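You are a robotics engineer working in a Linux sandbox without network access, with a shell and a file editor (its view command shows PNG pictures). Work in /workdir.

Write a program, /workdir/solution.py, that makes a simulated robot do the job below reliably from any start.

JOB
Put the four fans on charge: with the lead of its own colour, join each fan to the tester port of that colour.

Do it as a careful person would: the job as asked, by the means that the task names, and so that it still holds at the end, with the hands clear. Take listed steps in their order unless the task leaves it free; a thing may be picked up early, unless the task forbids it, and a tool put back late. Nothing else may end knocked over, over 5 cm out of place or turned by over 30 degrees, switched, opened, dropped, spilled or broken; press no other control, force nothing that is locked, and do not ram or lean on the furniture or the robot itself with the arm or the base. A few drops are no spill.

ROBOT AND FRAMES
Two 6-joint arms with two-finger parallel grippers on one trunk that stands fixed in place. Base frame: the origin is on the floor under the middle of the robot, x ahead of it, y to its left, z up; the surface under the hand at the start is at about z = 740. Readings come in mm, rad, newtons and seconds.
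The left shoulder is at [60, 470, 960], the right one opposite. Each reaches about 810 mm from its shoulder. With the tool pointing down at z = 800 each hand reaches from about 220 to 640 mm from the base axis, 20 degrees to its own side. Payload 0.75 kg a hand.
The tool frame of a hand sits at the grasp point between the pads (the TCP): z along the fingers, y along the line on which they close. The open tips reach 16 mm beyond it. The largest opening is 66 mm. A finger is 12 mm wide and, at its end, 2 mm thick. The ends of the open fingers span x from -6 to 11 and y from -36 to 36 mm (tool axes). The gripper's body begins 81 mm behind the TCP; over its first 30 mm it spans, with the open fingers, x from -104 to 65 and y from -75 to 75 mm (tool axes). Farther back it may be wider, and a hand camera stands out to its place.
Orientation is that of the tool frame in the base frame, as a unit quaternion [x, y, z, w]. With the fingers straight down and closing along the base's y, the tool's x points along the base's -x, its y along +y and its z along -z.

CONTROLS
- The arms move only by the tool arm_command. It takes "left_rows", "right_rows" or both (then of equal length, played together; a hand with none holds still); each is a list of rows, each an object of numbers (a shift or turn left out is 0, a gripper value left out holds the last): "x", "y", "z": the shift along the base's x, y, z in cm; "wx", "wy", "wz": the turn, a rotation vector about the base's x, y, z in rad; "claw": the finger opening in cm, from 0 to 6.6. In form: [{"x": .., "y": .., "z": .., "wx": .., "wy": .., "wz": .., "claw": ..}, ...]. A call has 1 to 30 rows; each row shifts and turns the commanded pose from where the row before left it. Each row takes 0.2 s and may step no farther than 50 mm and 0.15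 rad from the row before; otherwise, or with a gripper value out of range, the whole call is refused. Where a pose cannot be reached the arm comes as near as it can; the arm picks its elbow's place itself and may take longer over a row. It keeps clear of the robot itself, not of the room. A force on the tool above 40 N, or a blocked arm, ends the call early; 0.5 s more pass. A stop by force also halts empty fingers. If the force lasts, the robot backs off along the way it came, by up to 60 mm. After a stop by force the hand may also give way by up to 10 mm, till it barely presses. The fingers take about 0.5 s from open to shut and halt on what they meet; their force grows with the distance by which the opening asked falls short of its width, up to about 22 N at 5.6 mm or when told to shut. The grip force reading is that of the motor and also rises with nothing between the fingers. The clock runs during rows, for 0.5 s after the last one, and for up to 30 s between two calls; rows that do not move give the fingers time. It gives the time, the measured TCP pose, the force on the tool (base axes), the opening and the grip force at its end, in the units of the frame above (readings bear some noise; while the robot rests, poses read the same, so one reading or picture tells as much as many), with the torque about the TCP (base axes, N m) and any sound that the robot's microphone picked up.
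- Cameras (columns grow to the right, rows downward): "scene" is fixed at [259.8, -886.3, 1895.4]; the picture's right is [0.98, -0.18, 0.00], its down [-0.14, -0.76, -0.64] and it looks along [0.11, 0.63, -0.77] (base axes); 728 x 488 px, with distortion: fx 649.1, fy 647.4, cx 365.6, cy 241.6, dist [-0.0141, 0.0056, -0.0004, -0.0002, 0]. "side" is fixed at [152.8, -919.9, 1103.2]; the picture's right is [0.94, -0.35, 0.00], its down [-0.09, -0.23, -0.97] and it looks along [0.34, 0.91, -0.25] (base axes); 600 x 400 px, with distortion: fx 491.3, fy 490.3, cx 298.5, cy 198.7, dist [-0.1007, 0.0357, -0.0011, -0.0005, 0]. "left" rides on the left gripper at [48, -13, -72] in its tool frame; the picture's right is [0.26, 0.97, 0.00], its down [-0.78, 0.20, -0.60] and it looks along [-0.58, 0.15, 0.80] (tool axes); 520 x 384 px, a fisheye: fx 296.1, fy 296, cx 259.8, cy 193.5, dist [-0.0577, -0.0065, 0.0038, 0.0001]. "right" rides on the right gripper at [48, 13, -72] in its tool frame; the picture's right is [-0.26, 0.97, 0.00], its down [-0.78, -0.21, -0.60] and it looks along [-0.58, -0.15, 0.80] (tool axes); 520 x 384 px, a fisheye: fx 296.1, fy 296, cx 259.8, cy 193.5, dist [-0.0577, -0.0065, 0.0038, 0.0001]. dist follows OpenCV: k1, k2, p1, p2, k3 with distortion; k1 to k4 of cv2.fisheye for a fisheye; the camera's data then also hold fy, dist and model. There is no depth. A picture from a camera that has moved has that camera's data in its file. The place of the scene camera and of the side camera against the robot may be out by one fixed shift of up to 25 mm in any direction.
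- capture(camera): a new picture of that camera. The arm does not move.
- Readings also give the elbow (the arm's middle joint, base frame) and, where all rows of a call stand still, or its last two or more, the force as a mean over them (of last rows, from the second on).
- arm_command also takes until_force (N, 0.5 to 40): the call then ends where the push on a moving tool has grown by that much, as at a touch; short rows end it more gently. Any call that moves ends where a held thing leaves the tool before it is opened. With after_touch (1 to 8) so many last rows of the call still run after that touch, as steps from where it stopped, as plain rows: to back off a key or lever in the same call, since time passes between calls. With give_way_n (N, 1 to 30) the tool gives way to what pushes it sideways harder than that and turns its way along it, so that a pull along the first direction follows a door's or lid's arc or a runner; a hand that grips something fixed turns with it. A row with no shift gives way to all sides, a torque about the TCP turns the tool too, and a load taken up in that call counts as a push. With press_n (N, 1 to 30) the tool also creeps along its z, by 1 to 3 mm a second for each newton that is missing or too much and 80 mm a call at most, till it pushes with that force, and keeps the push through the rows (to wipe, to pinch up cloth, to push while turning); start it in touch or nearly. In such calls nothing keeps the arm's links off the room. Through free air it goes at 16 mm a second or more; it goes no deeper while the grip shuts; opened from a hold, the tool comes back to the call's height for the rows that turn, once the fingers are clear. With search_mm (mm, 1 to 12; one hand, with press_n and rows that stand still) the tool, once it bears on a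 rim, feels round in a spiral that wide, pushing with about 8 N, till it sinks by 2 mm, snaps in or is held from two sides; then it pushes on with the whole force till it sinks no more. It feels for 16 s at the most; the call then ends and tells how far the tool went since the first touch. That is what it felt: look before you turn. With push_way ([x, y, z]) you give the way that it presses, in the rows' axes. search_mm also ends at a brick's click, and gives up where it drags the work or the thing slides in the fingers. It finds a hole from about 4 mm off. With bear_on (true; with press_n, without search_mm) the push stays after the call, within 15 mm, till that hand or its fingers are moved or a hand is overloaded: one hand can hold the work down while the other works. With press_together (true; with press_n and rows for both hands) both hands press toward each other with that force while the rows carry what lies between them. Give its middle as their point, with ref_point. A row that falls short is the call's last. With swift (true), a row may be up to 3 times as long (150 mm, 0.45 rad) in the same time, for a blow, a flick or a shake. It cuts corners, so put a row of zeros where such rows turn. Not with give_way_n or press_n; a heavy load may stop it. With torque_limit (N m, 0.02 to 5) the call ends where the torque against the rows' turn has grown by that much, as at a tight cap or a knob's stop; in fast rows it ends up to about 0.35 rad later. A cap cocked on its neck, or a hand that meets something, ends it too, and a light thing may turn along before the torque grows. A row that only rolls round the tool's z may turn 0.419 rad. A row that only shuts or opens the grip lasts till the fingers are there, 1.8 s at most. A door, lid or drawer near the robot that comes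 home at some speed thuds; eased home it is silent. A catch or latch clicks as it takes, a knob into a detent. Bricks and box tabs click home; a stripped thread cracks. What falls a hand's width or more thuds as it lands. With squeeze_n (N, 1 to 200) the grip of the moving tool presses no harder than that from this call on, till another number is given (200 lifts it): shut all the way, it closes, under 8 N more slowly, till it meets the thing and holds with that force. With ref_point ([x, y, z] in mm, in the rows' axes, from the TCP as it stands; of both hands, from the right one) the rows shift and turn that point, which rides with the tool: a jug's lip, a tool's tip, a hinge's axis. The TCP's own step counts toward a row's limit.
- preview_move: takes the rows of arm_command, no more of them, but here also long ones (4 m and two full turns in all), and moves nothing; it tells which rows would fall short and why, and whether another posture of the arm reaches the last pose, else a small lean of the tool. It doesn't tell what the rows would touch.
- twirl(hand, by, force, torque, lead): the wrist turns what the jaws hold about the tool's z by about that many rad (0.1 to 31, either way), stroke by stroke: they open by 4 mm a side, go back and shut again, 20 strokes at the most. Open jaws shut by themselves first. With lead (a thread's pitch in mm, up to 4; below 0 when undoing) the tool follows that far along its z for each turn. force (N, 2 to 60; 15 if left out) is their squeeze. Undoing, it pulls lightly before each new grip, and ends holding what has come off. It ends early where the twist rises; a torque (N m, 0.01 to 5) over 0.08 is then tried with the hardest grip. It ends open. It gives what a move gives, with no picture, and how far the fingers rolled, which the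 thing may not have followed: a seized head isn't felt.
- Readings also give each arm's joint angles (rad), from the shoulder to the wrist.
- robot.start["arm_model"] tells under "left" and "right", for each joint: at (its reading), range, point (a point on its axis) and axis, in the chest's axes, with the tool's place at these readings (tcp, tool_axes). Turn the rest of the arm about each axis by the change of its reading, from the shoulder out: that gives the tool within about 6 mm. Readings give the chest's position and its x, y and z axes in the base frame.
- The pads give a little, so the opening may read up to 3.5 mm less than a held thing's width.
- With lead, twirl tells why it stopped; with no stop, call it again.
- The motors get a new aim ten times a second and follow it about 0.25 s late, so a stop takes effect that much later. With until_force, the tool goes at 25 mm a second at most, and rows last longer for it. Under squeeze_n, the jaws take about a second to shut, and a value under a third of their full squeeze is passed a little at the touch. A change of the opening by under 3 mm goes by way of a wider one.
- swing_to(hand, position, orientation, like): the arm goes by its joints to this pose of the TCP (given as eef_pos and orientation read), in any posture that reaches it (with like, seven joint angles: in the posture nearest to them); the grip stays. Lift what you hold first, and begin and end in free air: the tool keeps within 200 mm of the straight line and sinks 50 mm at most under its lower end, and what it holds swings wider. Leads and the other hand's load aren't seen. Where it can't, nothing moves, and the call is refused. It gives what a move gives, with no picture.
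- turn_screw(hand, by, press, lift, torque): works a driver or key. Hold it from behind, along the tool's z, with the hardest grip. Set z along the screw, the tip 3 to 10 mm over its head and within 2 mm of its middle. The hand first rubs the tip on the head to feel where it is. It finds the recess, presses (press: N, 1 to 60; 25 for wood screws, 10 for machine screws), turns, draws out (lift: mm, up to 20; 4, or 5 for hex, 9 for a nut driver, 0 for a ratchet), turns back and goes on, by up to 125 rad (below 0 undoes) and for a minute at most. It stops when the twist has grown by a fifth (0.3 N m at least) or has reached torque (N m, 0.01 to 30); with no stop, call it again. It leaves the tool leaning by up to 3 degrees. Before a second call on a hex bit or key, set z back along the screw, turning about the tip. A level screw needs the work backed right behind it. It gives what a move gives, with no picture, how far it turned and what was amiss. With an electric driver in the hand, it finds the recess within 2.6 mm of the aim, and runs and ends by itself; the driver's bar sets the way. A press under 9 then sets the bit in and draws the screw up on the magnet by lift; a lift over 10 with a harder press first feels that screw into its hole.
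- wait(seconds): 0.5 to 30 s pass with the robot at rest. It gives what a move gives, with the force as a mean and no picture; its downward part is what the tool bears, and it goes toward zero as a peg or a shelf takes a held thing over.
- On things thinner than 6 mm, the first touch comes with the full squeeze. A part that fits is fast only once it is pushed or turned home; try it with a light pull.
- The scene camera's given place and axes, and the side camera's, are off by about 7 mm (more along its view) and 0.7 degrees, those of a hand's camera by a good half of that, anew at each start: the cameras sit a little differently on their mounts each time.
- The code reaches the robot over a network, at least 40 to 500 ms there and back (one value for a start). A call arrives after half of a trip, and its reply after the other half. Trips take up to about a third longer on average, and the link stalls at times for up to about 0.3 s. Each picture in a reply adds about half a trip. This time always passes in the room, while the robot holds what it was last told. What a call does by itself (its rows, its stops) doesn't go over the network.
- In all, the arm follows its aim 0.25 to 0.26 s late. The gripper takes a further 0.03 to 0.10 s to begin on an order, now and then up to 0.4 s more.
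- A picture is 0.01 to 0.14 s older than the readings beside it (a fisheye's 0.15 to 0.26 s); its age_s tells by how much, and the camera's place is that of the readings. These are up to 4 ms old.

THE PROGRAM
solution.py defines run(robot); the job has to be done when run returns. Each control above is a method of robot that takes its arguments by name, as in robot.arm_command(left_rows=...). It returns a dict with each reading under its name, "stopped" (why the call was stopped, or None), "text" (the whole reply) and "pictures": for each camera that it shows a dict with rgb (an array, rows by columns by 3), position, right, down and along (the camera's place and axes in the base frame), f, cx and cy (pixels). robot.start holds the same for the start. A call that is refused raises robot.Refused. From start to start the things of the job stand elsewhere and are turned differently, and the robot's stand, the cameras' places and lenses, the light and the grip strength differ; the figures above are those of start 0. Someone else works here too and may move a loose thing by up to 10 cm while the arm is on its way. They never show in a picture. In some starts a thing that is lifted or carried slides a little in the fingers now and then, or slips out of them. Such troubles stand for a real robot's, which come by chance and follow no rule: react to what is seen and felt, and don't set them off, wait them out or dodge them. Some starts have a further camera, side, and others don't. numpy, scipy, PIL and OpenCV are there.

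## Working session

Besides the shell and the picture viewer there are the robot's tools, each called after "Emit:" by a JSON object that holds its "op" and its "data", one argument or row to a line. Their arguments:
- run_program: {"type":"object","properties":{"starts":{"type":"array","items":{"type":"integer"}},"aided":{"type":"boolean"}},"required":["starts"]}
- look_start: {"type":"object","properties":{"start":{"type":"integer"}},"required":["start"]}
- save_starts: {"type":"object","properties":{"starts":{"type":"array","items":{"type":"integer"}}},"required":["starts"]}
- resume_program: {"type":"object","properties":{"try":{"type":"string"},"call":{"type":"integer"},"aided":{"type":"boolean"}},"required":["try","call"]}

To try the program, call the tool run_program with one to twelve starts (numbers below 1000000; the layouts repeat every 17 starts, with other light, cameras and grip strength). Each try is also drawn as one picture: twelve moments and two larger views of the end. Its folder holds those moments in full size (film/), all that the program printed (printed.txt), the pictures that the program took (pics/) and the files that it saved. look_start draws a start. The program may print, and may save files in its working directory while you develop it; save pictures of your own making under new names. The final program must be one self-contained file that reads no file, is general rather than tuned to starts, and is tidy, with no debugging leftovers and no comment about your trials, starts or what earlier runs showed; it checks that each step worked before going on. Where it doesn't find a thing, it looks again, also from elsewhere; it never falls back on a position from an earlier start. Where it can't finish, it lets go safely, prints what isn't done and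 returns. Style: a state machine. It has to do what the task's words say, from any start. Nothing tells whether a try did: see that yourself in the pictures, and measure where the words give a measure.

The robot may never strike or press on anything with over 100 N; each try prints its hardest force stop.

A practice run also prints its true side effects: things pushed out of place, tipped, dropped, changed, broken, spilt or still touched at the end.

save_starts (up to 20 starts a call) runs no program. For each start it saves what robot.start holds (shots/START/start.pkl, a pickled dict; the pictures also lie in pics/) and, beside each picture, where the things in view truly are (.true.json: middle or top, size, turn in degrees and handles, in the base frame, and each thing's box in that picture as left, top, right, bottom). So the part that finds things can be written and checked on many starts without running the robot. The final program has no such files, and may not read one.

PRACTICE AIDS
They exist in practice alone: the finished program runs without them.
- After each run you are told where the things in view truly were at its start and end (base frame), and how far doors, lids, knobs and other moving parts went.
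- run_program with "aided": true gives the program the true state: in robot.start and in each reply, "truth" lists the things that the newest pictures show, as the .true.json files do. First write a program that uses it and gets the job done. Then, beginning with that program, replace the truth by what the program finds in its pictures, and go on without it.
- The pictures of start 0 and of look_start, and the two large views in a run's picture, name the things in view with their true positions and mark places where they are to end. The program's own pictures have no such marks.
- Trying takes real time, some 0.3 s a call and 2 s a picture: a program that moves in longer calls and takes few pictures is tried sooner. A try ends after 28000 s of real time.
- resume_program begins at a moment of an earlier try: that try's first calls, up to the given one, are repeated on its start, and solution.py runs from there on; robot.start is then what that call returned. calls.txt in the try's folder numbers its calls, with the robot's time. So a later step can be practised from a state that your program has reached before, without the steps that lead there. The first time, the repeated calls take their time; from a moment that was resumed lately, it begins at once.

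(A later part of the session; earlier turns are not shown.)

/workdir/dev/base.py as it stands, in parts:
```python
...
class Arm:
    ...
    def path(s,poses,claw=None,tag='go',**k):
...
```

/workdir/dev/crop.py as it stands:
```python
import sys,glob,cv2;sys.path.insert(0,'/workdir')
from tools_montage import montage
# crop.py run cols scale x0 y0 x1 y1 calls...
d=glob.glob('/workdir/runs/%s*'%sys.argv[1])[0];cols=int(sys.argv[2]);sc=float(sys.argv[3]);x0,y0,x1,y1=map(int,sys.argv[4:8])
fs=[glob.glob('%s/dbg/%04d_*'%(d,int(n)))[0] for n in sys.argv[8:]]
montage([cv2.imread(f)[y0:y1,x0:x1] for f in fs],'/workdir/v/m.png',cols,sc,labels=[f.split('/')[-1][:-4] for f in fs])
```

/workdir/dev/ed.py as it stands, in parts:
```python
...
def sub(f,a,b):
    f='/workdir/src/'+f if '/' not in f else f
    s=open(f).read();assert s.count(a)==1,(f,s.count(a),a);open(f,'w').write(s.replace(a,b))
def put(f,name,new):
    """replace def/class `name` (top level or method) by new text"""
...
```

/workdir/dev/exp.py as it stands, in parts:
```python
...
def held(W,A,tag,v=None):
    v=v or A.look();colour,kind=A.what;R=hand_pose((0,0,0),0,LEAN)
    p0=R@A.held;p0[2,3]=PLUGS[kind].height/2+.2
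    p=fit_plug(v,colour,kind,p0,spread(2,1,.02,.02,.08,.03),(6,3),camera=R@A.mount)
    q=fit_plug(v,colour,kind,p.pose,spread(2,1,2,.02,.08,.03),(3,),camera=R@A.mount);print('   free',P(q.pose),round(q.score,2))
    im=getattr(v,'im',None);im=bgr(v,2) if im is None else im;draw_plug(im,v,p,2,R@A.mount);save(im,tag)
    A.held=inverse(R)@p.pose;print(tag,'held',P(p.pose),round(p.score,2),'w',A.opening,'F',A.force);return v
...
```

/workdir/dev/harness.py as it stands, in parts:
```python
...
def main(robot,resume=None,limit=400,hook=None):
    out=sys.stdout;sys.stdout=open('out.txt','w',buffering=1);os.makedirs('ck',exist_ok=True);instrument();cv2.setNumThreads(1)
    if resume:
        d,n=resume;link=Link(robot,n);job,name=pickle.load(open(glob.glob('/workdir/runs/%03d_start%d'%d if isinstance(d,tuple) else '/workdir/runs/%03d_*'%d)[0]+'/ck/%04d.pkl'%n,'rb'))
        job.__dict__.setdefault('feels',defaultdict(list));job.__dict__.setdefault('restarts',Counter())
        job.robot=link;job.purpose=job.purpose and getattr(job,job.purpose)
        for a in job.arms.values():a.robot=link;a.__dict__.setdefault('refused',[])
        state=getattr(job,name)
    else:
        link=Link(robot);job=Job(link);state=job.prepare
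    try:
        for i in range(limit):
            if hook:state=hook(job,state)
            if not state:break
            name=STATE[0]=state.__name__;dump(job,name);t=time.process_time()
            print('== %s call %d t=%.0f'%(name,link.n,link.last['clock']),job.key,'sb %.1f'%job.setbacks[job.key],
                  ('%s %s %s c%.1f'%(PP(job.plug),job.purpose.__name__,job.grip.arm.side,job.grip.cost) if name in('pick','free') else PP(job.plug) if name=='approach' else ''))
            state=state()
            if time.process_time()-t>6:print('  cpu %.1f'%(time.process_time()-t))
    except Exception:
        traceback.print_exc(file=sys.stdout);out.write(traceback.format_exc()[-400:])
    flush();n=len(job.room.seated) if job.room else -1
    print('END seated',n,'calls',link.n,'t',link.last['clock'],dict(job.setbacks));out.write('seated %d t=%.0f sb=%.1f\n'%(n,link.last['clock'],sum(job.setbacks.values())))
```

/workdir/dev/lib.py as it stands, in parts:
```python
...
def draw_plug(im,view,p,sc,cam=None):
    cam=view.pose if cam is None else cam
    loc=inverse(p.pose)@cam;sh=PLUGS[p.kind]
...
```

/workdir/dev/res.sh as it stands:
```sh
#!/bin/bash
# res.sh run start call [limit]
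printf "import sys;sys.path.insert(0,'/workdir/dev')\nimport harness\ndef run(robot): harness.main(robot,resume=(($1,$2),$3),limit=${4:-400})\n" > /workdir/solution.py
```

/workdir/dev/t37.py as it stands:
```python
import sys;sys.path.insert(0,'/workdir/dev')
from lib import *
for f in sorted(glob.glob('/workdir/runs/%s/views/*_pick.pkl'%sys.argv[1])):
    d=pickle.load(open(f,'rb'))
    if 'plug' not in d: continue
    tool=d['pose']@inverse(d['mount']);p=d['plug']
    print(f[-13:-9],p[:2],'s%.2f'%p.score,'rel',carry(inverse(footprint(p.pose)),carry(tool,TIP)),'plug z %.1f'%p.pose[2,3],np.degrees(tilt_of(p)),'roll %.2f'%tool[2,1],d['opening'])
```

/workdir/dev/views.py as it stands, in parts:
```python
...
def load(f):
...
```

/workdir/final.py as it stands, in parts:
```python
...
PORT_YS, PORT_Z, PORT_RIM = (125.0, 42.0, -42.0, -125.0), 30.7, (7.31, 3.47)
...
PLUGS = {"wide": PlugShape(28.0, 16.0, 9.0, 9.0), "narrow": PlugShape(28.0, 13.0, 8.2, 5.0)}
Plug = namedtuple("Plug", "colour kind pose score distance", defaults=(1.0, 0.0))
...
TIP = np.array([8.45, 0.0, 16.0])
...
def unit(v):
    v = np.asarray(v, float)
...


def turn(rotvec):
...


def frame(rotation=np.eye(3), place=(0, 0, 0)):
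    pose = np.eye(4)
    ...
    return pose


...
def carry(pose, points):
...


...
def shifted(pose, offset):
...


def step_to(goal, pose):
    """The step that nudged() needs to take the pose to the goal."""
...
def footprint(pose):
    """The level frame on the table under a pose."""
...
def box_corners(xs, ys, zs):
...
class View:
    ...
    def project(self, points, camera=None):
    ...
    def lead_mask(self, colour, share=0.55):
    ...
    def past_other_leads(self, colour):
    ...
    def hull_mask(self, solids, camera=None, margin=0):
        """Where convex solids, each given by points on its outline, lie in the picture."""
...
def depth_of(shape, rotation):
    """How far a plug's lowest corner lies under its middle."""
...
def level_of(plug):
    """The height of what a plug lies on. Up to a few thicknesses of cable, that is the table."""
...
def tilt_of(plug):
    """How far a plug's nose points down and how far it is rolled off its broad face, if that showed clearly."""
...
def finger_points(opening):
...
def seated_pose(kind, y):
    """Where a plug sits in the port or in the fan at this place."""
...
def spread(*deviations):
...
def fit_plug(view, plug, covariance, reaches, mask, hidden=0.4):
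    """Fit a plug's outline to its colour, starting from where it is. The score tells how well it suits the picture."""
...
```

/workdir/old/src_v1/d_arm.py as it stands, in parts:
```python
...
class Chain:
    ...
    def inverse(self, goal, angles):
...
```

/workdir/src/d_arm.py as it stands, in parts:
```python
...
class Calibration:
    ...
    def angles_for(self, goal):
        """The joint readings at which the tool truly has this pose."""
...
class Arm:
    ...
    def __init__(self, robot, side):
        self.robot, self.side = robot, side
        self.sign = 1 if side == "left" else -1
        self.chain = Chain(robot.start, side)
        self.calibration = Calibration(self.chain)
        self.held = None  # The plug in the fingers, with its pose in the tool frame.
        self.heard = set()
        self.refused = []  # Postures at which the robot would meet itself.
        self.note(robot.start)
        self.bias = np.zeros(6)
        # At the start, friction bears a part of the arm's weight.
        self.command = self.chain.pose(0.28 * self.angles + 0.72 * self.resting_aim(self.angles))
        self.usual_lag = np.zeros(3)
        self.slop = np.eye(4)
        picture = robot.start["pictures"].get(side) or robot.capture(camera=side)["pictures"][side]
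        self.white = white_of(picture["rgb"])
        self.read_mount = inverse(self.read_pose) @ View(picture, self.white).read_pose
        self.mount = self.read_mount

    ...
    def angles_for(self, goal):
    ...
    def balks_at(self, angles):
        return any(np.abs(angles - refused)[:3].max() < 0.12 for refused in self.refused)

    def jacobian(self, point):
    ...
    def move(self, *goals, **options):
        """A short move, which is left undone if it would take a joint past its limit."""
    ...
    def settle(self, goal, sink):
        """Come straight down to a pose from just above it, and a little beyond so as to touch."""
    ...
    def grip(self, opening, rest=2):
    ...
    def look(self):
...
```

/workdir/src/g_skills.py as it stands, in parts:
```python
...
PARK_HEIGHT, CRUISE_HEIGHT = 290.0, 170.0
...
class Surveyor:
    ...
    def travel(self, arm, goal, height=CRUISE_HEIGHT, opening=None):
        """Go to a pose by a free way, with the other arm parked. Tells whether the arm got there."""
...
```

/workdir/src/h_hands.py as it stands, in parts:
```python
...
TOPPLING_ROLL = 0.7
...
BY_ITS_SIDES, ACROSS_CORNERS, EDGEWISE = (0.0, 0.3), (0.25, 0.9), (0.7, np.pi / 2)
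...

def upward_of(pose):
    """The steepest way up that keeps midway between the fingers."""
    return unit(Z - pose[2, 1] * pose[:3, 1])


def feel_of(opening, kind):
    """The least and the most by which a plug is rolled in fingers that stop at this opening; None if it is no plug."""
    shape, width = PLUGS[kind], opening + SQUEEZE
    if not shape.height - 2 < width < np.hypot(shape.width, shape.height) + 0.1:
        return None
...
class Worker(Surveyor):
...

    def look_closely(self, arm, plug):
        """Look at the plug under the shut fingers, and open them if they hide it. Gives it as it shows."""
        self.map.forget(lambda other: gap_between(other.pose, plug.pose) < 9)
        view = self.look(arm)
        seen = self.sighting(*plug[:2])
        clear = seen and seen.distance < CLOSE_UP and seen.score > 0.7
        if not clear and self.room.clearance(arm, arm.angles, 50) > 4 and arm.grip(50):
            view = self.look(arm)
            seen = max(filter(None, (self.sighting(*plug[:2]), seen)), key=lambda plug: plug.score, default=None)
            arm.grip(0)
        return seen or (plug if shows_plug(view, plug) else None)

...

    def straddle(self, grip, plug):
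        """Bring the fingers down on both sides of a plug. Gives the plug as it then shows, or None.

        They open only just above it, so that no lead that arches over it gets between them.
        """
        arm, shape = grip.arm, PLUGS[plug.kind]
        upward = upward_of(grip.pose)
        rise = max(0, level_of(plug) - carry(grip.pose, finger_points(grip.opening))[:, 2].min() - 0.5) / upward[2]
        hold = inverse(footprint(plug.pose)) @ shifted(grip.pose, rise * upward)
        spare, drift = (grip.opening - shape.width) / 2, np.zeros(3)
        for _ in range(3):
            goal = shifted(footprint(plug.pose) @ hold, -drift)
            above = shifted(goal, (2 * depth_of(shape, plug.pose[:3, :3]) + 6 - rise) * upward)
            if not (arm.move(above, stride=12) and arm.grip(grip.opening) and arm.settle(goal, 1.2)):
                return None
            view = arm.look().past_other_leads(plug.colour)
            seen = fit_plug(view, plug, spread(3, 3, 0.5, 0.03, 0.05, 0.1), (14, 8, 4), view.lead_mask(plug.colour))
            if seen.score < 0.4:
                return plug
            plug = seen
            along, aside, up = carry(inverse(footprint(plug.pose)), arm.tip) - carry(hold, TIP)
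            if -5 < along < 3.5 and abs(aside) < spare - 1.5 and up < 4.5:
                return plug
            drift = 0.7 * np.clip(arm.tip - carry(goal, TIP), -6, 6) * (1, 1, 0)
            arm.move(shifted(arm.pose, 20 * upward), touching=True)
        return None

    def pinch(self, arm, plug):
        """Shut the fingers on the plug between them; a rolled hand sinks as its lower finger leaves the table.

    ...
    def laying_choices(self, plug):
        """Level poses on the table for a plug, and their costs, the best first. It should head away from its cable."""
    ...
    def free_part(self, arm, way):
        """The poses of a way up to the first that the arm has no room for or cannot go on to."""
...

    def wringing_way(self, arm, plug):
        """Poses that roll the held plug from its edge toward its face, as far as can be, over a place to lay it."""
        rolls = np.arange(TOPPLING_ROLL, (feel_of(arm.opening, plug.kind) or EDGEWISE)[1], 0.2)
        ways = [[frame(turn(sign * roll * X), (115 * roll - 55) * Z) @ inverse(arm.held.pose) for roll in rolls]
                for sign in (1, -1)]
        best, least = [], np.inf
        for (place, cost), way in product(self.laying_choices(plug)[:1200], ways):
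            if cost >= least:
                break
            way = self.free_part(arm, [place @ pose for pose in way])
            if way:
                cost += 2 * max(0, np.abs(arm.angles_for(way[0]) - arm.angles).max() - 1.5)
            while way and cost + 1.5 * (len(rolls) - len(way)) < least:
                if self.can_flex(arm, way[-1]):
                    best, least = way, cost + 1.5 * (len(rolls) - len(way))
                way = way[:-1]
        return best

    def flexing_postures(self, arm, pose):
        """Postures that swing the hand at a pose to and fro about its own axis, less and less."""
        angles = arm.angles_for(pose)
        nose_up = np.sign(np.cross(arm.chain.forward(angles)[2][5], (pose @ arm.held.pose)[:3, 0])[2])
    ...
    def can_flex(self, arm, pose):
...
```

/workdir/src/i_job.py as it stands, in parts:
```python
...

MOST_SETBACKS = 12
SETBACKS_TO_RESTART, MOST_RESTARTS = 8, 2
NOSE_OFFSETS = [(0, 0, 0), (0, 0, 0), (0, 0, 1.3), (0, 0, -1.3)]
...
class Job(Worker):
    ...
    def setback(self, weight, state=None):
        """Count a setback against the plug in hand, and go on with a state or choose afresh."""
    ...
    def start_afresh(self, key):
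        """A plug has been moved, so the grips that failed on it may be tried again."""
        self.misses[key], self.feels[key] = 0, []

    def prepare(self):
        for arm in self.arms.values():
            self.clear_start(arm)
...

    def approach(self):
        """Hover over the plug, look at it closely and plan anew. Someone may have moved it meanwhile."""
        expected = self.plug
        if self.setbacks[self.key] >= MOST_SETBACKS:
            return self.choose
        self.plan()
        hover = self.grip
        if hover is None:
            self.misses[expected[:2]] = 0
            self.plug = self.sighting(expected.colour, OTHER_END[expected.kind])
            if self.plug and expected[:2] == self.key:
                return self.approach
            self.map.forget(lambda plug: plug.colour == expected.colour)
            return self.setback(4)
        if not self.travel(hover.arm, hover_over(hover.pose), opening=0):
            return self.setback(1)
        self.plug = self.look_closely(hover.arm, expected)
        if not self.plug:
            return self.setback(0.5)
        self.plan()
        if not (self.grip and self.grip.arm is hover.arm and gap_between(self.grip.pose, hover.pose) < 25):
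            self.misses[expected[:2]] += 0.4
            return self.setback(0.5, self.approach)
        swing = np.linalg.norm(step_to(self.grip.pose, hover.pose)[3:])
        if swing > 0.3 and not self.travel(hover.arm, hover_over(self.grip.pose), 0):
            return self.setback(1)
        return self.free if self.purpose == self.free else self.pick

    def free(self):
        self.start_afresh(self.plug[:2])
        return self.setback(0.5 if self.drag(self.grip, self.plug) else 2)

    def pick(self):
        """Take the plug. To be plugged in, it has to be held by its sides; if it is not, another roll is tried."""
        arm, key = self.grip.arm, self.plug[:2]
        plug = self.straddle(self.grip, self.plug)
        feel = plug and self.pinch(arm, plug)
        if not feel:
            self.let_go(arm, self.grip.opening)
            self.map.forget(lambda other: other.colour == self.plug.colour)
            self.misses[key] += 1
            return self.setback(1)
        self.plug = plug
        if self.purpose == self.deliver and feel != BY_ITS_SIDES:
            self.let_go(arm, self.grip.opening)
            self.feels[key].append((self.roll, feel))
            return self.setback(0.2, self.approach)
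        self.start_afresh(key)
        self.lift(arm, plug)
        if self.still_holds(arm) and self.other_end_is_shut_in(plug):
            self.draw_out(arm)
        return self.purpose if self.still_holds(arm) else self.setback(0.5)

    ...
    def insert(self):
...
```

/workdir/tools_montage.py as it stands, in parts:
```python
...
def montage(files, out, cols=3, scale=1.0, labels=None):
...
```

```bash
cd /workdir && python3 - <<'E'
import sys;sys.path.insert(0,'dev')
from ed import sub,put
put('h_hands.py','upward_of','')
put('e_plan.py','hover_over','''
def upward_of(pose):
    """The steepest way up that keeps midway between the fingers."""
    return unit(Z - pose[2, 1] * pose[:3, 1])


def hover_over(pose):
    return shifted(pose, 30 * upward_of(pose) - 8 * pose[:3, 2])
''')
put('h_hands.py','straddle','''
    def straddle(self, grip, plug):
        """Bring the fingers down on both sides of a plug. Gives the plug as it then shows, or None.

        They come in a straight line, so that no joint has to reverse against its friction, and
        they open only just above the plug, so that no lead that arches over it gets between them.
        """
        arm, shape = grip.arm, PLUGS[plug.kind]
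        upward = upward_of(grip.pose)
        rise = max(0, level_of(plug) - carry(grip.pose, finger_points(grip.opening))[:, 2].min() - 0.5) / upward[2]
        hold = inverse(footprint(plug.pose)) @ shifted(grip.pose, rise * upward)
        spare = (grip.opening - shape.width) / 2
        for _ in range(3):
            goal = footprint(plug.pose) @ hold
            above = shifted(goal, (2 * depth_of(shape, plug.pose[:3, :3]) + 6 - rise) * upward)
            if not (arm.move(shifted(above, 14 * upward), above, stride=12) and arm.grip(grip.opening)
                    and arm.settle(goal, 1.2)):
                return None
            view = arm.look().past_other_leads(plug.colour)
            seen = fit_plug(view, plug, spread(3, 3, 0.5, 0.03, 0.05, 0.1), (14, 8, 4), view.lead_mask(plug.colour))
            if seen.score < 0.4:
                return plug
            plug = seen
            along, aside, up = carry(inverse(footprint(plug.pose)), arm.tip) - carry(hold, TIP)
            if -5 < along < 3.5 and abs(aside) < spare - 1.5 and up < 4.5:
                return plug
            arm.move(shifted(arm.pose, 25 * upward), touching=True)
        return None
''')
sub('d_arm.py','''        self.refused = []  # Postures at which the robot would meet itself.
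''','''        self.refused = []  # Postures at which the robot would meet itself.
        self.dead_ends = []  # Postures to which there has lately been no way.
''')
sub('d_arm.py','''        return any(np.abs(angles - refused)[:3].max() < 0.12 for refused in self.refused)
''','''        return any(np.abs(angles - other)[:3].max() < 0.12 for other in self.refused + self.dead_ends)
''')
sub('i_job.py','''        self.misses[key], self.feels[key] = 0, []
''','''        self.misses[key], self.feels[key] = 0, []
        for arm in self.arms.values():
            arm.dead_ends.clear()
''')
sub('i_job.py','''        if not self.travel(hover.arm, hover_over(hover.pose), opening=0):
            return self.setback(1)
''','''        if not self.hover(hover, CRUISE_HEIGHT):
            return self.setback(1)
''')
sub('i_job.py','''        if swing > 0.3 and not self.travel(hover.arm, hover_over(self.grip.pose), 0):
''','''        if swing > 0.3 and not self.hover(self.grip, 0):
''')
s=open('src/i_job.py').read()
a=s.index('    def approach');b=s.index('    def free(')
blk=s[a:b].replace('hover = self.grip','first = self.grip').replace('if hover is None','if first is None').replace('self.hover(hover,','self.hover(first,').replace('hover.arm','first.arm').replace('hover.pose','first.pose')
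open('src/i_job.py','w').write(s[:a]+blk+s[b:])
sub('h_hands.py','''    def look_closely(self''','''    def hover(self, grip, height):
        """Go to just above a grip with the fingers shut. If there is no way there, other grips are to be tried."""
        arm, pose = grip.arm, hover_over(grip.pose)
        arrived = self.travel(arm, pose, height, opening=0)
        if not arrived:
            arm.dead_ends.append(arm.angles_for(pose))
        return arrived

    def look_closely(self''')
put('h_hands.py','wringing_way','''
    def wringing_way(self, arm, plug):
        """Poses that roll the held plug from its edge toward its face, as far as can be, over a place to lay it."""
        feel, tilt = feel_of(arm.opening, plug.kind) or EDGEWISE, tilt_of(plug)[1]
        rolls = np.arange(TOPPLING_ROLL, feel[1], 0.2)
        signs = (-np.sign(tilt),) if BY_ITS_SIDES[1] < abs(tilt) < 1.1 else (1, -1)
        ways = [[frame(turn(sign * roll * X), (115 * roll - 55) * Z) @ inverse(arm.held.pose) for roll in rolls]
                for sign in signs]
        best, least = [], np.inf
        for (place, cost), way in product(self.laying_choices(plug)[:1200], ways):
            if cost >= least:
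                break
            way = self.free_part(arm, [place @ pose for pose in way])
            if way:
                cost += 2 * max(0, np.abs(arm.angles_for(way[0]) - arm.angles).max() - 1.5)
            while way and cost + 1.5 * (len(rolls) - len(way)) < least:
                if self.can_flex(arm, way[-1]):
                    best, least = way, cost + 1.5 * (len(rolls) - len(way))
                way = way[:-1]
        return best
''')
sub('i_job.py','MOST_SETBACKS = 12\nSETBACKS_TO_RESTART, MOST_RESTARTS = 8, 2','MOST_SETBACKS = 16\nSETBACKS_TO_RESTART, MOST_RESTARTS = 8, 3')
sub('/workdir/dev/harness.py',"a.__dict__.setdefault('refused',[])","a.__dict__.setdefault('refused',[]);a.__dict__.setdefault('dead_ends',[])")
E
python3 dev/build.py; sed -n '/def approach/,/def free/p' src/i_job.py; ls runs/046_start92/ck | tr '\n' ' ' | cut -c1-400; bash dev/res.sh 44 88 103 6
```

```text
lines 2112 long []
    def approach(self):
        """Hover over the plug, look at it closely and plan anew. Someone may have moved it meanwhile."""
        expected = self.plug
        if self.setbacks[self.key] >= MOST_SETBACKS:
            return self.choose
        self.plan()
        first = self.grip
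        if first is None:
            self.misses[expected[:2]] = 0
            self.plug = self.sighting(expected.colour, OTHER_END[expected.kind])
            if self.plug and expected[:2] == self.key:
                return self.approach
            self.map.forget(lambda plug: plug.colour == expected.colour)
            return self.setback(4)
        if not self.hover(first, CRUISE_HEIGHT):
            return self.setback(1)
        self.plug = self.look_closely(first.arm, expected)
        if not self.plug:
            return self.setback(0.5)
        self.plan()
        if not (self.grip and self.grip.arm is first.arm and gap_between(self.grip.pose, first.pose) < 25):
            self.misses[expected[:2]] += 0.4
            return self.setback(0.5, self.approach)
        swing = np.linalg.norm(step_to(self.grip.pose, first.pose)[3:])
        if swing > 0.3 and not self.hover(self.grip, 0):
            return self.setback(1)
        return self.free if self.purpose == self.free else self.pick

    def free(self):
0000.pkl 0037.pkl 0054.pkl 0057.pkl 0084.pkl 0087.pkl 0090.pkl 0101.pkl 0105.pkl 0123.pkl 0128.pkl 0139.pkl 0143.pkl 0161.pkl 0166.pkl 0177.pkl 0179.pkl 0199.pkl 0202.pkl 0214.pkl 0223.pkl 0228.pkl 0231.pkl 0258.pkl 0261.pkl 0267.pkl 0277.pkl 0292.pkl 0310.pkl 0321.pkl 0329.pkl 0364.pkl 0372.pkl 0410.pkl 0415.pkl 0430.pkl 0439.pkl 0442.pkl 0445.pkl 0455.pkl 0464.pkl 0467.pkl 0473.pkl 0491.pkl 0495
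```

Emit:
{"op": "resume_program", "data": {
  "try": "044_start88",
  "call": 103
}}

```text
start 88: the program ran to its end; ended at 266 s after 39 calls; force stops 0; side effects: none; picture: runs/049_start88/film.png
truly, at the start (base frame, mm): purple lead middle [402.0, 535.0, 742.0]; purple wide plug middle [516.0, 491.0, 744.0], turned -122.0 degrees; purple narrow plug middle [489.0, 451.0, 744.0], turned -122.0 degrees; green lead middle [565.0, 321.0, 743.0]; green wide plug middle [631.0, 259.0, 744.0], turned -114.0 degrees; green narrow plug middle [611.0, 216.0, 744.0], turned -114.0 degrees; yellow lead middle [382.0, -181.0, 742.0]; yellow wide plug middle [502.0, -198.0, 744.0], turned -103.0 degrees; yellow narrow plug middle [493.0, -212.0, 744.0], turned -102.0 degrees; blue lead middle [454.0, -292.0, 742.0]; blue wide plug middle [564.0, -344.0, 744.0], turned -125.0 degrees; blue narrow plug middle [535.0, -381.0, 744.0], turned -128.0 degrees; hand fan middle [555.0, -109.0, 898.0], turned -90.0 degrees; hand fan middle [555.0, -3.0, 898.0], turned -90.0 degrees; hand fan middle [555.0, 103.0, 898.0], turned -90.0 degrees; hand fan middle [555.0, 209.0, 898.0], turned -90.0 degrees
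truly, at the end (base frame, mm): purple lead middle [384.0, 526.0, 742.0]; purple wide plug middle [515.0, 488.0, 744.0], turned -110.0 degrees; purple narrow plug middle [395.0, 394.0, 744.0], turned -167.0 degrees; green lead middle [411.0, 327.0, 755.0]; green wide plug middle [447.0, 175.0, 770.0], turned 90.0 degrees; green narrow plug middle [455.0, 507.0, 747.0], turned 41.0 degrees; yellow lead middle [382.0, -181.0, 742.0]; yellow narrow plug middle [493.0, -212.0, 744.0], turned -102.0 degrees; blue lead middle [454.0, -292.0, 742.0]; blue wide plug middle [564.0, -344.0, 744.0], turned -125.0 degrees; blue narrow plug middle [535.0, -381.0, 744.0], turned -128.0 degrees; hand fan middle [555.0, 209.0, 898.0], turned -90.0 degrees; hand fan middle [555.0, 103.0, 898.0], turned -90.0 degrees; hand fan middle [555.0, -109.0, 898.0], turned -90.0 degrees
seated 1 t=265 sb=1.2
```

```bash
cd /workdir && cp old/final_v1.py solution.py; d=$(ls -d runs/* | tail -1); bash dev/brief.sh $(basename $d) | cut -c1-400; python3 dev/t37.py $(basename $d)
```

```text
#### 049_start88
pick103[52,302,12 y-54 p16 r57 s0.92 del l] g14.9@38 IN
136 pw(0.0). A139[pw 54,437,4 y-20].
END seated 1 calls 142 t 265.3 {('green', 'wide'): 1.2}
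0109 ('green', 'wide') s1.00 rel [-3.07  0.66 11.26] plug z 13.2 [15.78 56.78] roll 0.62 25.9
```

```bash
cd /workdir; bash dev/res.sh 42 79 864 5
```

```text
(no output)
```

Emit:
{"op": "resume_program", "data": {
  "try": "042_start79",
  "call": 864
}}

```text
start 79: the program ran to its end; ended at 1748 s after 34 calls; force stops 2, the hardest at 40 N; side effects: none; picture: runs/050_start79/film.png
truly, at the start (base frame, mm): purple lead middle [402.0, 539.0, 742.0]; purple wide plug middle [522.0, 521.0, 744.0], turned -110.0 degrees; purple narrow plug middle [505.0, 476.0, 744.0], turned -110.0 degrees; green lead middle [279.0, 266.0, 742.0]; green wide plug middle [400.0, 281.0, 744.0], turned -94.0 degrees; green narrow plug middle [395.0, 234.0, 744.0], turned -94.0 degrees; yellow lead middle [284.0, -131.0, 742.0]; yellow wide plug middle [390.0, -71.0, 744.0], turned -72.0 degrees; yellow narrow plug middle [404.0, -117.0, 744.0], turned -72.0 degrees; blue lead middle [448.0, -269.0, 742.0]; blue wide plug middle [557.0, -217.0, 744.0], turned -76.0 degrees; blue narrow plug middle [568.0, -264.0, 744.0], turned -76.0 degrees; hand fan middle [555.0, -59.0, 898.0], turned -90.0 degrees; hand fan middle [555.0, 259.0, 898.0], turned -90.0 degrees; hand fan middle [555.0, 47.0, 898.0], turned -90.0 degrees; hand fan middle [555.0, 153.0, 898.0], turned -90.0 degrees
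truly, at the end (base frame, mm): purple lead middle [434.0, 252.0, 783.0]; purple wide plug middle [446.0, 145.0, 771.0], turned -100.0 degrees; purple narrow plug middle [511.0, 259.0, 870.0], turned -89.0 degrees; green lead middle [337.0, 362.0, 748.0]; green wide plug middle [447.0, 226.0, 771.0], turned -91.0 degrees; green narrow plug middle [261.0, 548.0, 744.0], turned 1.0 degrees; yellow lead middle [413.0, 48.0, 780.0]; yellow wide plug middle [447.0, -25.0, 771.0], turned -90.0 degrees; yellow narrow plug middle [511.0, 47.0, 870.0], turned -90.0 degrees; blue lead middle [396.0, -36.0, 789.0]; blue wide plug middle [447.0, 58.0, 771.0], turned -90.0 degrees; blue narrow plug middle [511.0, -60.0, 869.0], turned -89.0 degrees; hand fan middle [555.0, 259.0, 898.0], turned -90.0 degrees; hand fan middle [555.0, 153.0, 898.0], turned -90.0 degrees; hand fan middle [555.0, 47.0, 898.0], turned -90.0 degrees; hand fan middle [555.0, -59.0, 898.0], turned -90.0 degrees
seated 7 t=1748 sb=8.4
```

```bash
cd /workdir && cp old/final_v1.py solution.py; d=$(ls -d runs/* | tail -1); bash dev/brief.sh $(basename $d) | cut -c1-400; python3 dev/t37.py $(basename $d)
```

```text
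#### 050_start79
pick864[-111,398,8 y90 p1 r-36 s0.89 del l] g11.7@-37 gomiss[-2, -1, 8] IN
898 gn(0.0)
END seated 7 calls 898 t 1747.9 {('blue', 'wide'): 0.5, ('yellow', 'narrow'): 1, ('blue', 'narrow'): 0, ('purple', 'narrow'): 6.9, ('green', 'narrow'): 0}
0870 ('purple', 'narrow') s0.94 rel [-3.68  2.14  8.19] plug z 7.8 [  1.48 -31.21] roll -0.62 23.1
```

```bash
cd /workdir && ls runs/050_start79/dbg; tail -22 runs/050_start79/out.txt | cut -c1-170; python3 dev/crop.py 050_start79 2 0.8 0 0 1040 768 $(ls runs/050_start79/dbg | tail -3 | awk -F_ '{print $1+0}')
```

```text
0870_pick.jpg
0882_insert.jpg
0886_insert.jpg
  straddle pn [-110.7  396.6    7.8] ypr[ 90.    1.5 -31.2] s0.94 d108 tip [-113.63  394.12    8.84] rel [-2.52  2.89  8.84] F [-14.6  -5.6  21.1]
  grasp True w 11.7 hand roll -37
  lifted w 11.7 [1.3 0.  4.3] ypr[-0.  -0.1 -0. ]
== deliver call 877 t=1715 ('purple', 'narrow') sb 6.9 
  go left True goal [-17. 159. 126.] miss [-2. -1.  8.] q [ 0.65  0.23  2.03 -0.66  0.56  1.16]
== insert call 881 t=1729 ('purple', 'narrow') sb 6.9 
  track 882 True 112 113 [-0.07 -0.05  0.04]
  held 882 True [4.  0.2 4.2] ypr[-0.3 -3.5 -0.2] s0.75 w 11.7
  track 886 True 72 73 [0.02 0.44 0.04]
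  held 886 True [ 4.2 -0.3  3.9] ypr[ 0.2 -4.8 -0.2] s0.75 w 11.7
  fan [-0.44  0.03  0.19] 12 12
    creep [-5.6 -0.5  0.2] F [-4.2  2.2 -0.2] w 11.7
    creep [-1.6 -0.5  1.1] F [-5.2  1.7  1.4] w 11.7
    creep [ 1.2 -1.   1.4] F [-12.4   5.    4.5] w 11.7
    push [ 2.  -0.5  1.4] F [-11.8   2.7   3.7] w 11.7
    push [ 3.8 -0.2  1.5] F [-17.1   4.5   4.5] w 11.7
   !call 892 stopped None heard snap 
    push [6.4 0.  1.5] F [-14.4   3.1   0.4] w 11.7
  push_home True held ('purple', 'narrow')
== choose call 898 t=1748 ('purple', 'narrow') sb 6.9 
== find call 898 t=1748 ('green', 'narrow') sb 0.0 
END seated 7 calls 898 t 1747.9 {('blue', 'wide'): 0.5, ('yellow', 'narrow'): 1, ('blue', 'narrow'): 0, ('purple', 'narrow'): 6.9, ('green', 'narrow'): 0}
```

View /workdir/v/m.png

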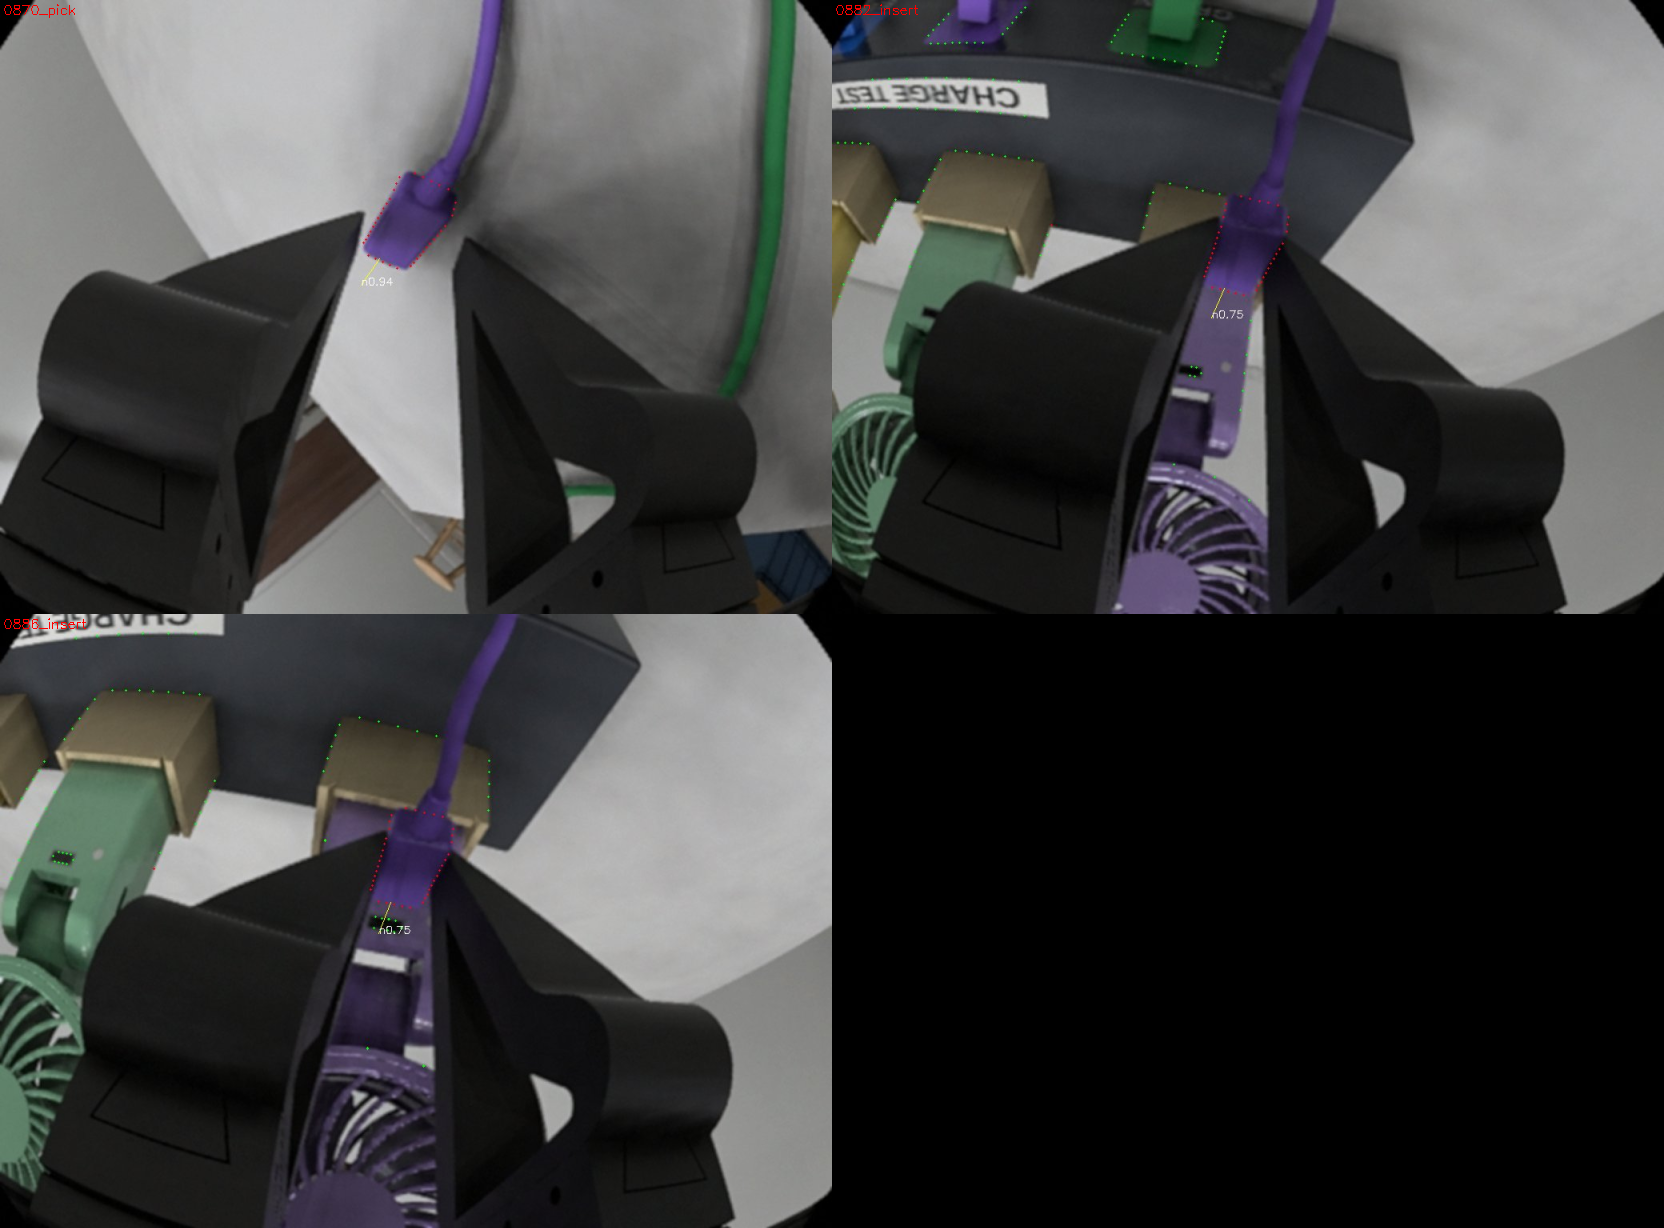

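```bash
cd /workdir && bash dev/res.sh 42 79 864
```

```text
(no output)
```

Emit:
{"op": "resume_program", "data": {
  "try": "042_start79",
  "call": 864
}}

```text
start 79: the program ran to its end; ended at 1822 s after 89 calls; force stops 0; side effects: none; picture: runs/051_start79/film.png
truly, at the start (base frame, mm): purple lead middle [402.0, 539.0, 742.0]; purple wide plug middle [522.0, 521.0, 744.0], turned -110.0 degrees; purple narrow plug middle [505.0, 476.0, 744.0], turned -110.0 degrees; green lead middle [279.0, 266.0, 742.0]; green wide plug middle [400.0, 281.0, 744.0], turned -94.0 degrees; green narrow plug middle [395.0, 234.0, 744.0], turned -94.0 degrees; yellow lead middle [284.0, -131.0, 742.0]; yellow wide plug middle [390.0, -71.0, 744.0], turned -72.0 degrees; yellow narrow plug middle [404.0, -117.0, 744.0], turned -72.0 degrees; blue lead middle [448.0, -269.0, 742.0]; blue wide plug middle [557.0, -217.0, 744.0], turned -76.0 degrees; blue narrow plug middle [568.0, -264.0, 744.0], turned -76.0 degrees; hand fan middle [555.0, -59.0, 898.0], turned -90.0 degrees; hand fan middle [555.0, 259.0, 898.0], turned -90.0 degrees; hand fan middle [555.0, 47.0, 898.0], turned -90.0 degrees; hand fan middle [555.0, 153.0, 898.0], turned -90.0 degrees
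truly, at the end (base frame, mm): purple lead middle [435.0, 252.0, 784.0]; purple wide plug middle [446.0, 145.0, 771.0], turned -100.0 degrees; purple narrow plug middle [511.0, 259.0, 871.0], turned -89.0 degrees; green lead middle [390.0, 206.0, 796.0]; green wide plug middle [447.0, 226.0, 771.0], turned -92.0 degrees; green narrow plug middle [512.0, 153.0, 871.0], turned -90.0 degrees; yellow lead middle [413.0, 48.0, 780.0]; yellow wide plug middle [447.0, -25.0, 771.0], turned -90.0 degrees; yellow narrow plug middle [511.0, 47.0, 870.0], turned -90.0 degrees; blue lead middle [396.0, -36.0, 789.0]; blue wide plug middle [447.0, 58.0, 771.0], turned -90.0 degrees; blue narrow plug middle [511.0, -60.0, 869.0], turned -89.0 degrees; hand fan middle [555.0, 259.0, 898.0], turned -90.0 degrees
seated 8 t=1822 sb=8.4
```

```bash
cd /workdir && cp old/final_v1.py solution.py; d=$(ls -d runs/* | tail -1); bash dev/brief.sh $(basename $d) | cut -c1-400; ls $d/dbg | grep inspect; cat dev/views.py
```

```text
#### 051_start79
pick864[-111,398,8 y90 p1 r-36 s0.89 del l] g12.1@-38 IN
902 gn(0.0) A902[gn -202,452,3 y91]. pick905[-202,451,3 y92 s1.00 del l] g12.2 IN inspect941 shows:pwT shows:gwT shows:ywT shows:bwT finish949
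END seated 8 calls 953 t 1821.7 {('blue', 'wide'): 0.5, ('yellow', 'narrow'): 1, ('blue', 'narrow'): 0, ('purple', 'narrow'): 6.9, ('green', 'narrow'): 0}
0944_inspect.jpg
0949_inspect.jpg
from harness import *
def load(f):
    d=pickle.load(open(f,'rb'));v=View(d['pic'],d['white']);u=d.pop('usable');v.__dict__.update(d);v.usable=np.unpackbits(u).reshape(v.image.shape[:2]);v.name=f.split('runs/')[1].replace('/views/',':')[:-4];return v
def view(run,n): return load(glob.glob('/workdir/runs/%s*/views/%04d_*'%(run,n))[0])
def held_views(pat):
    for f in sorted(glob.glob('/workdir/runs/%s/views/*.pkl'%pat)):
        if 'insert' in f or 'deliver' in f:
            v=load(f)
            if v.held0:yield v
```

```bash
cd /workdir && cat > dev/t52.py <<'E'
import sys;sys.path.insert(0,'/workdir/dev')
from views import *
ports=['green','purple','blue','yellow'];crops=[];labs=[]
for pat in sys.argv[1:]:
  for f in sorted(glob.glob('/workdir/runs/%s/views/*_inspect.pkl'%pat)):
    v=load(f);o=''
    for c,y in zip(ports,PORT_YS):
        if abs(y-v.pose[1,3])>130 or y*v.pose[1,3]<0:continue
        p=Plug(c,'wide',seated_pose('wide',y));w=v.past_other_leads(c)
        plate=w.hull_mask([box_corners([0],(y-21,y+21),(13,49))])
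        q=fit_plug(w,p,spread(1.5,2,0.3,0.02,0.03,0.12),(4,3),w.lead_mask(c))
        s=step_to(q.pose,p.pose);o+=' | %s s%.2f dx%.1f dy%.1f yaw%.1f'%(c[0],q.score,s[0],s[1],np.degrees(s[5]))
        if '051' in f:
            im=bgr(v,6);draw_plug(im,v,q,6);u=(v.project(p.pose[:3,3])*6).astype(int);crops.append(cv2.getRectSubPix(im,(400,400),tuple(map(float,u))));labs.append(c)
    print(v.name[:18],o)
if crops:montage(crops,'/workdir/v/m.png',4,1,labels=labs)
E
python3 dev/t52.py '051*' '046*' '044*'
```

```text
051_start79:0944_i  | g s0.43 dx-1.0 dy0.6 yaw0.8 | p s0.63 dx-0.5 dy3.0 yaw-9.1
051_start79:0949_i  | b s0.50 dx-0.2 dy0.5 yaw-0.7 | y s0.60 dx0.7 dy0.2 yaw2.4
046_start103:0572_  | g s0.53 dx-0.1 dy-0.5 yaw0.8 | p s0.59 dx0.1 dy0.6 yaw1.7
046_start103:0577_  | b s0.50 dx0.1 dy-0.3 yaw0.6 | y s0.65 dx0.3 dy0.5 yaw1.3
046_start108:0515_  | g s0.54 dx-0.5 dy-0.2 yaw0.6 | p s0.34 dx1.0 dy-0.5 yaw-2.4
046_start108:0520_  | b s0.32 dx-0.1 dy1.9 yaw1.1 | y s0.66 dx0.4 dy0.4 yaw0.9
046_start89:0464_i  | g s0.53 dx-0.0 dy-0.3 yaw-1.6 | p s0.60 dx0.4 dy0.3 yaw-0.9
046_start89:0469_i  | b s0.42 dx0.0 dy1.7 yaw0.2 | y s0.66 dx0.3 dy0.1 yaw0.9
046_start90:0482_i  | g s0.57 dx-0.4 dy-0.5 yaw-1.0 | p s0.34 dx0.7 dy-0.5 yaw-0.7
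046_start90:0487_i  | b s0.37 dx-0.5 dy0.2 yaw0.9 | y s0.63 dx0.2 dy0.1 yaw0.3
046_start92:0829_i  | g s0.50 dx-0.1 dy-0.6 yaw0.1 | p s0.32 dx0.1 dy-1.3 yaw-0.4
046_start92:0832_i  | b s0.19 dx-0.6 dy-1.6 yaw-12.5 | y s0.46 dx0.3 dy0.3 yaw-0.3
046_start93:0424_i  | g s0.53 dx0.2 dy-0.2 yaw0.6 | p s0.50 dx-0.3 dy0.5 yaw-0.6
046_start93:0429_i  | b s0.48 dx0.7 dy0.4 yaw0.7 | y s0.62 dx1.3 dy0.3 yaw1.7
046_start94:0492_i  | g s0.56 dx-0.5 dy-0.6 yaw0.8 | p s0.34 dx1.1 dy-0.9 yaw-3.0
046_start94:0497_i  | b s0.34 dx0.1 dy1.0 yaw5.2 | y s0.60 dx2.2 dy0.1 yaw1.0
046_start95:0461_i  | g s0.46 dx0.0 dy-0.4 yaw0.8 | p s0.46 dx-0.8 dy0.6 yaw2.0
046_start95:0466_i  | b s0.33 dx0.1 dy0.2 yaw2.7 | y s0.59 dx1.4 dy0.3 yaw1.1
044_start82:0294_i  | g s0.54 dx-0.0 dy0.3 yaw0.7 | p s0.31 dx0.8 dy-1.0 yaw-1.6
044_start82:0297_i  | b s0.60 dx-0.2 dy0.1 yaw1.7 | y s0.41 dx0.5 dy0.3 yaw0.4
044_start83:0328_i  | g s0.41 dx-0.8 dy0.4 yaw5.0 | p s0.32 dx0.1 dy-1.1 yaw-6.2
044_start83:0331_i  | b s0.42 dx-0.4 dy0.8 yaw4.2 | y s0.57 dx2.4 dy0.2 yaw1.3
044_start84:0305_i  | g s0.59 dx-0.4 dy-0.4 yaw0.2 | p s0.46 dx0.1 dy0.7 yaw2.9
044_start84:0308_i  | b s0.37 dx0.1 dy1.7 yaw0.7 | y s0.62 dx1.1 dy0.2 yaw1.5
044_start85:0431_i  | g s0.63 dx0.0 dy0.2 yaw-0.7 | p s0.34 dx0.5 dy-0.2 yaw-2.2
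044_start85:0434_i  | b s0.50 dx0.1 dy0.1 yaw2.0 | y s0.60 dx1.0 dy0.5 yaw-0.2
044_start86:0278_i  | g s0.00 dx-3.5 dy0.0 yaw-0.4 | p s0.63 dx0.0 dy0.4 yaw0.0
044_start86:0281_i  | b s0.50 dx0.2 dy0.1 yaw2.9 | y s0.57 dx0.8 dy0.4 yaw0.9
044_start87:0337_i  | g s0.53 dx-0.9 dy-0.3 yaw-0.5 | p s0.59 dx0.2 dy-0.5 yaw-3.1
044_start87:0340_i  | b s0.38 dx-0.0 dy1.4 yaw1.6 | y s0.59 dx0.9 dy0.1 yaw-0.5
044_start88:0421_i  | g s0.66 dx0.1 dy-0.3 yaw-0.6 | p s0.31 dx-0.6 dy-0.4 yaw-5.5
044_start88:0424_i  | b s0.32 dx-0.1 dy1.9 yaw0.3 | y s0.66 dx-0.3 dy0.2 yaw-0.2
044_start91:0541_i  | g s0.57 dx-0.0 dy-0.0 yaw0.2 | p s0.26 dx0.3 dy0.1 yaw-1.3
044_start91:0544_i  | b s0.43 dx0.1 dy-0.0 yaw0.6 | y s0.59 dx2.0 dy0.4 yaw0.9
```

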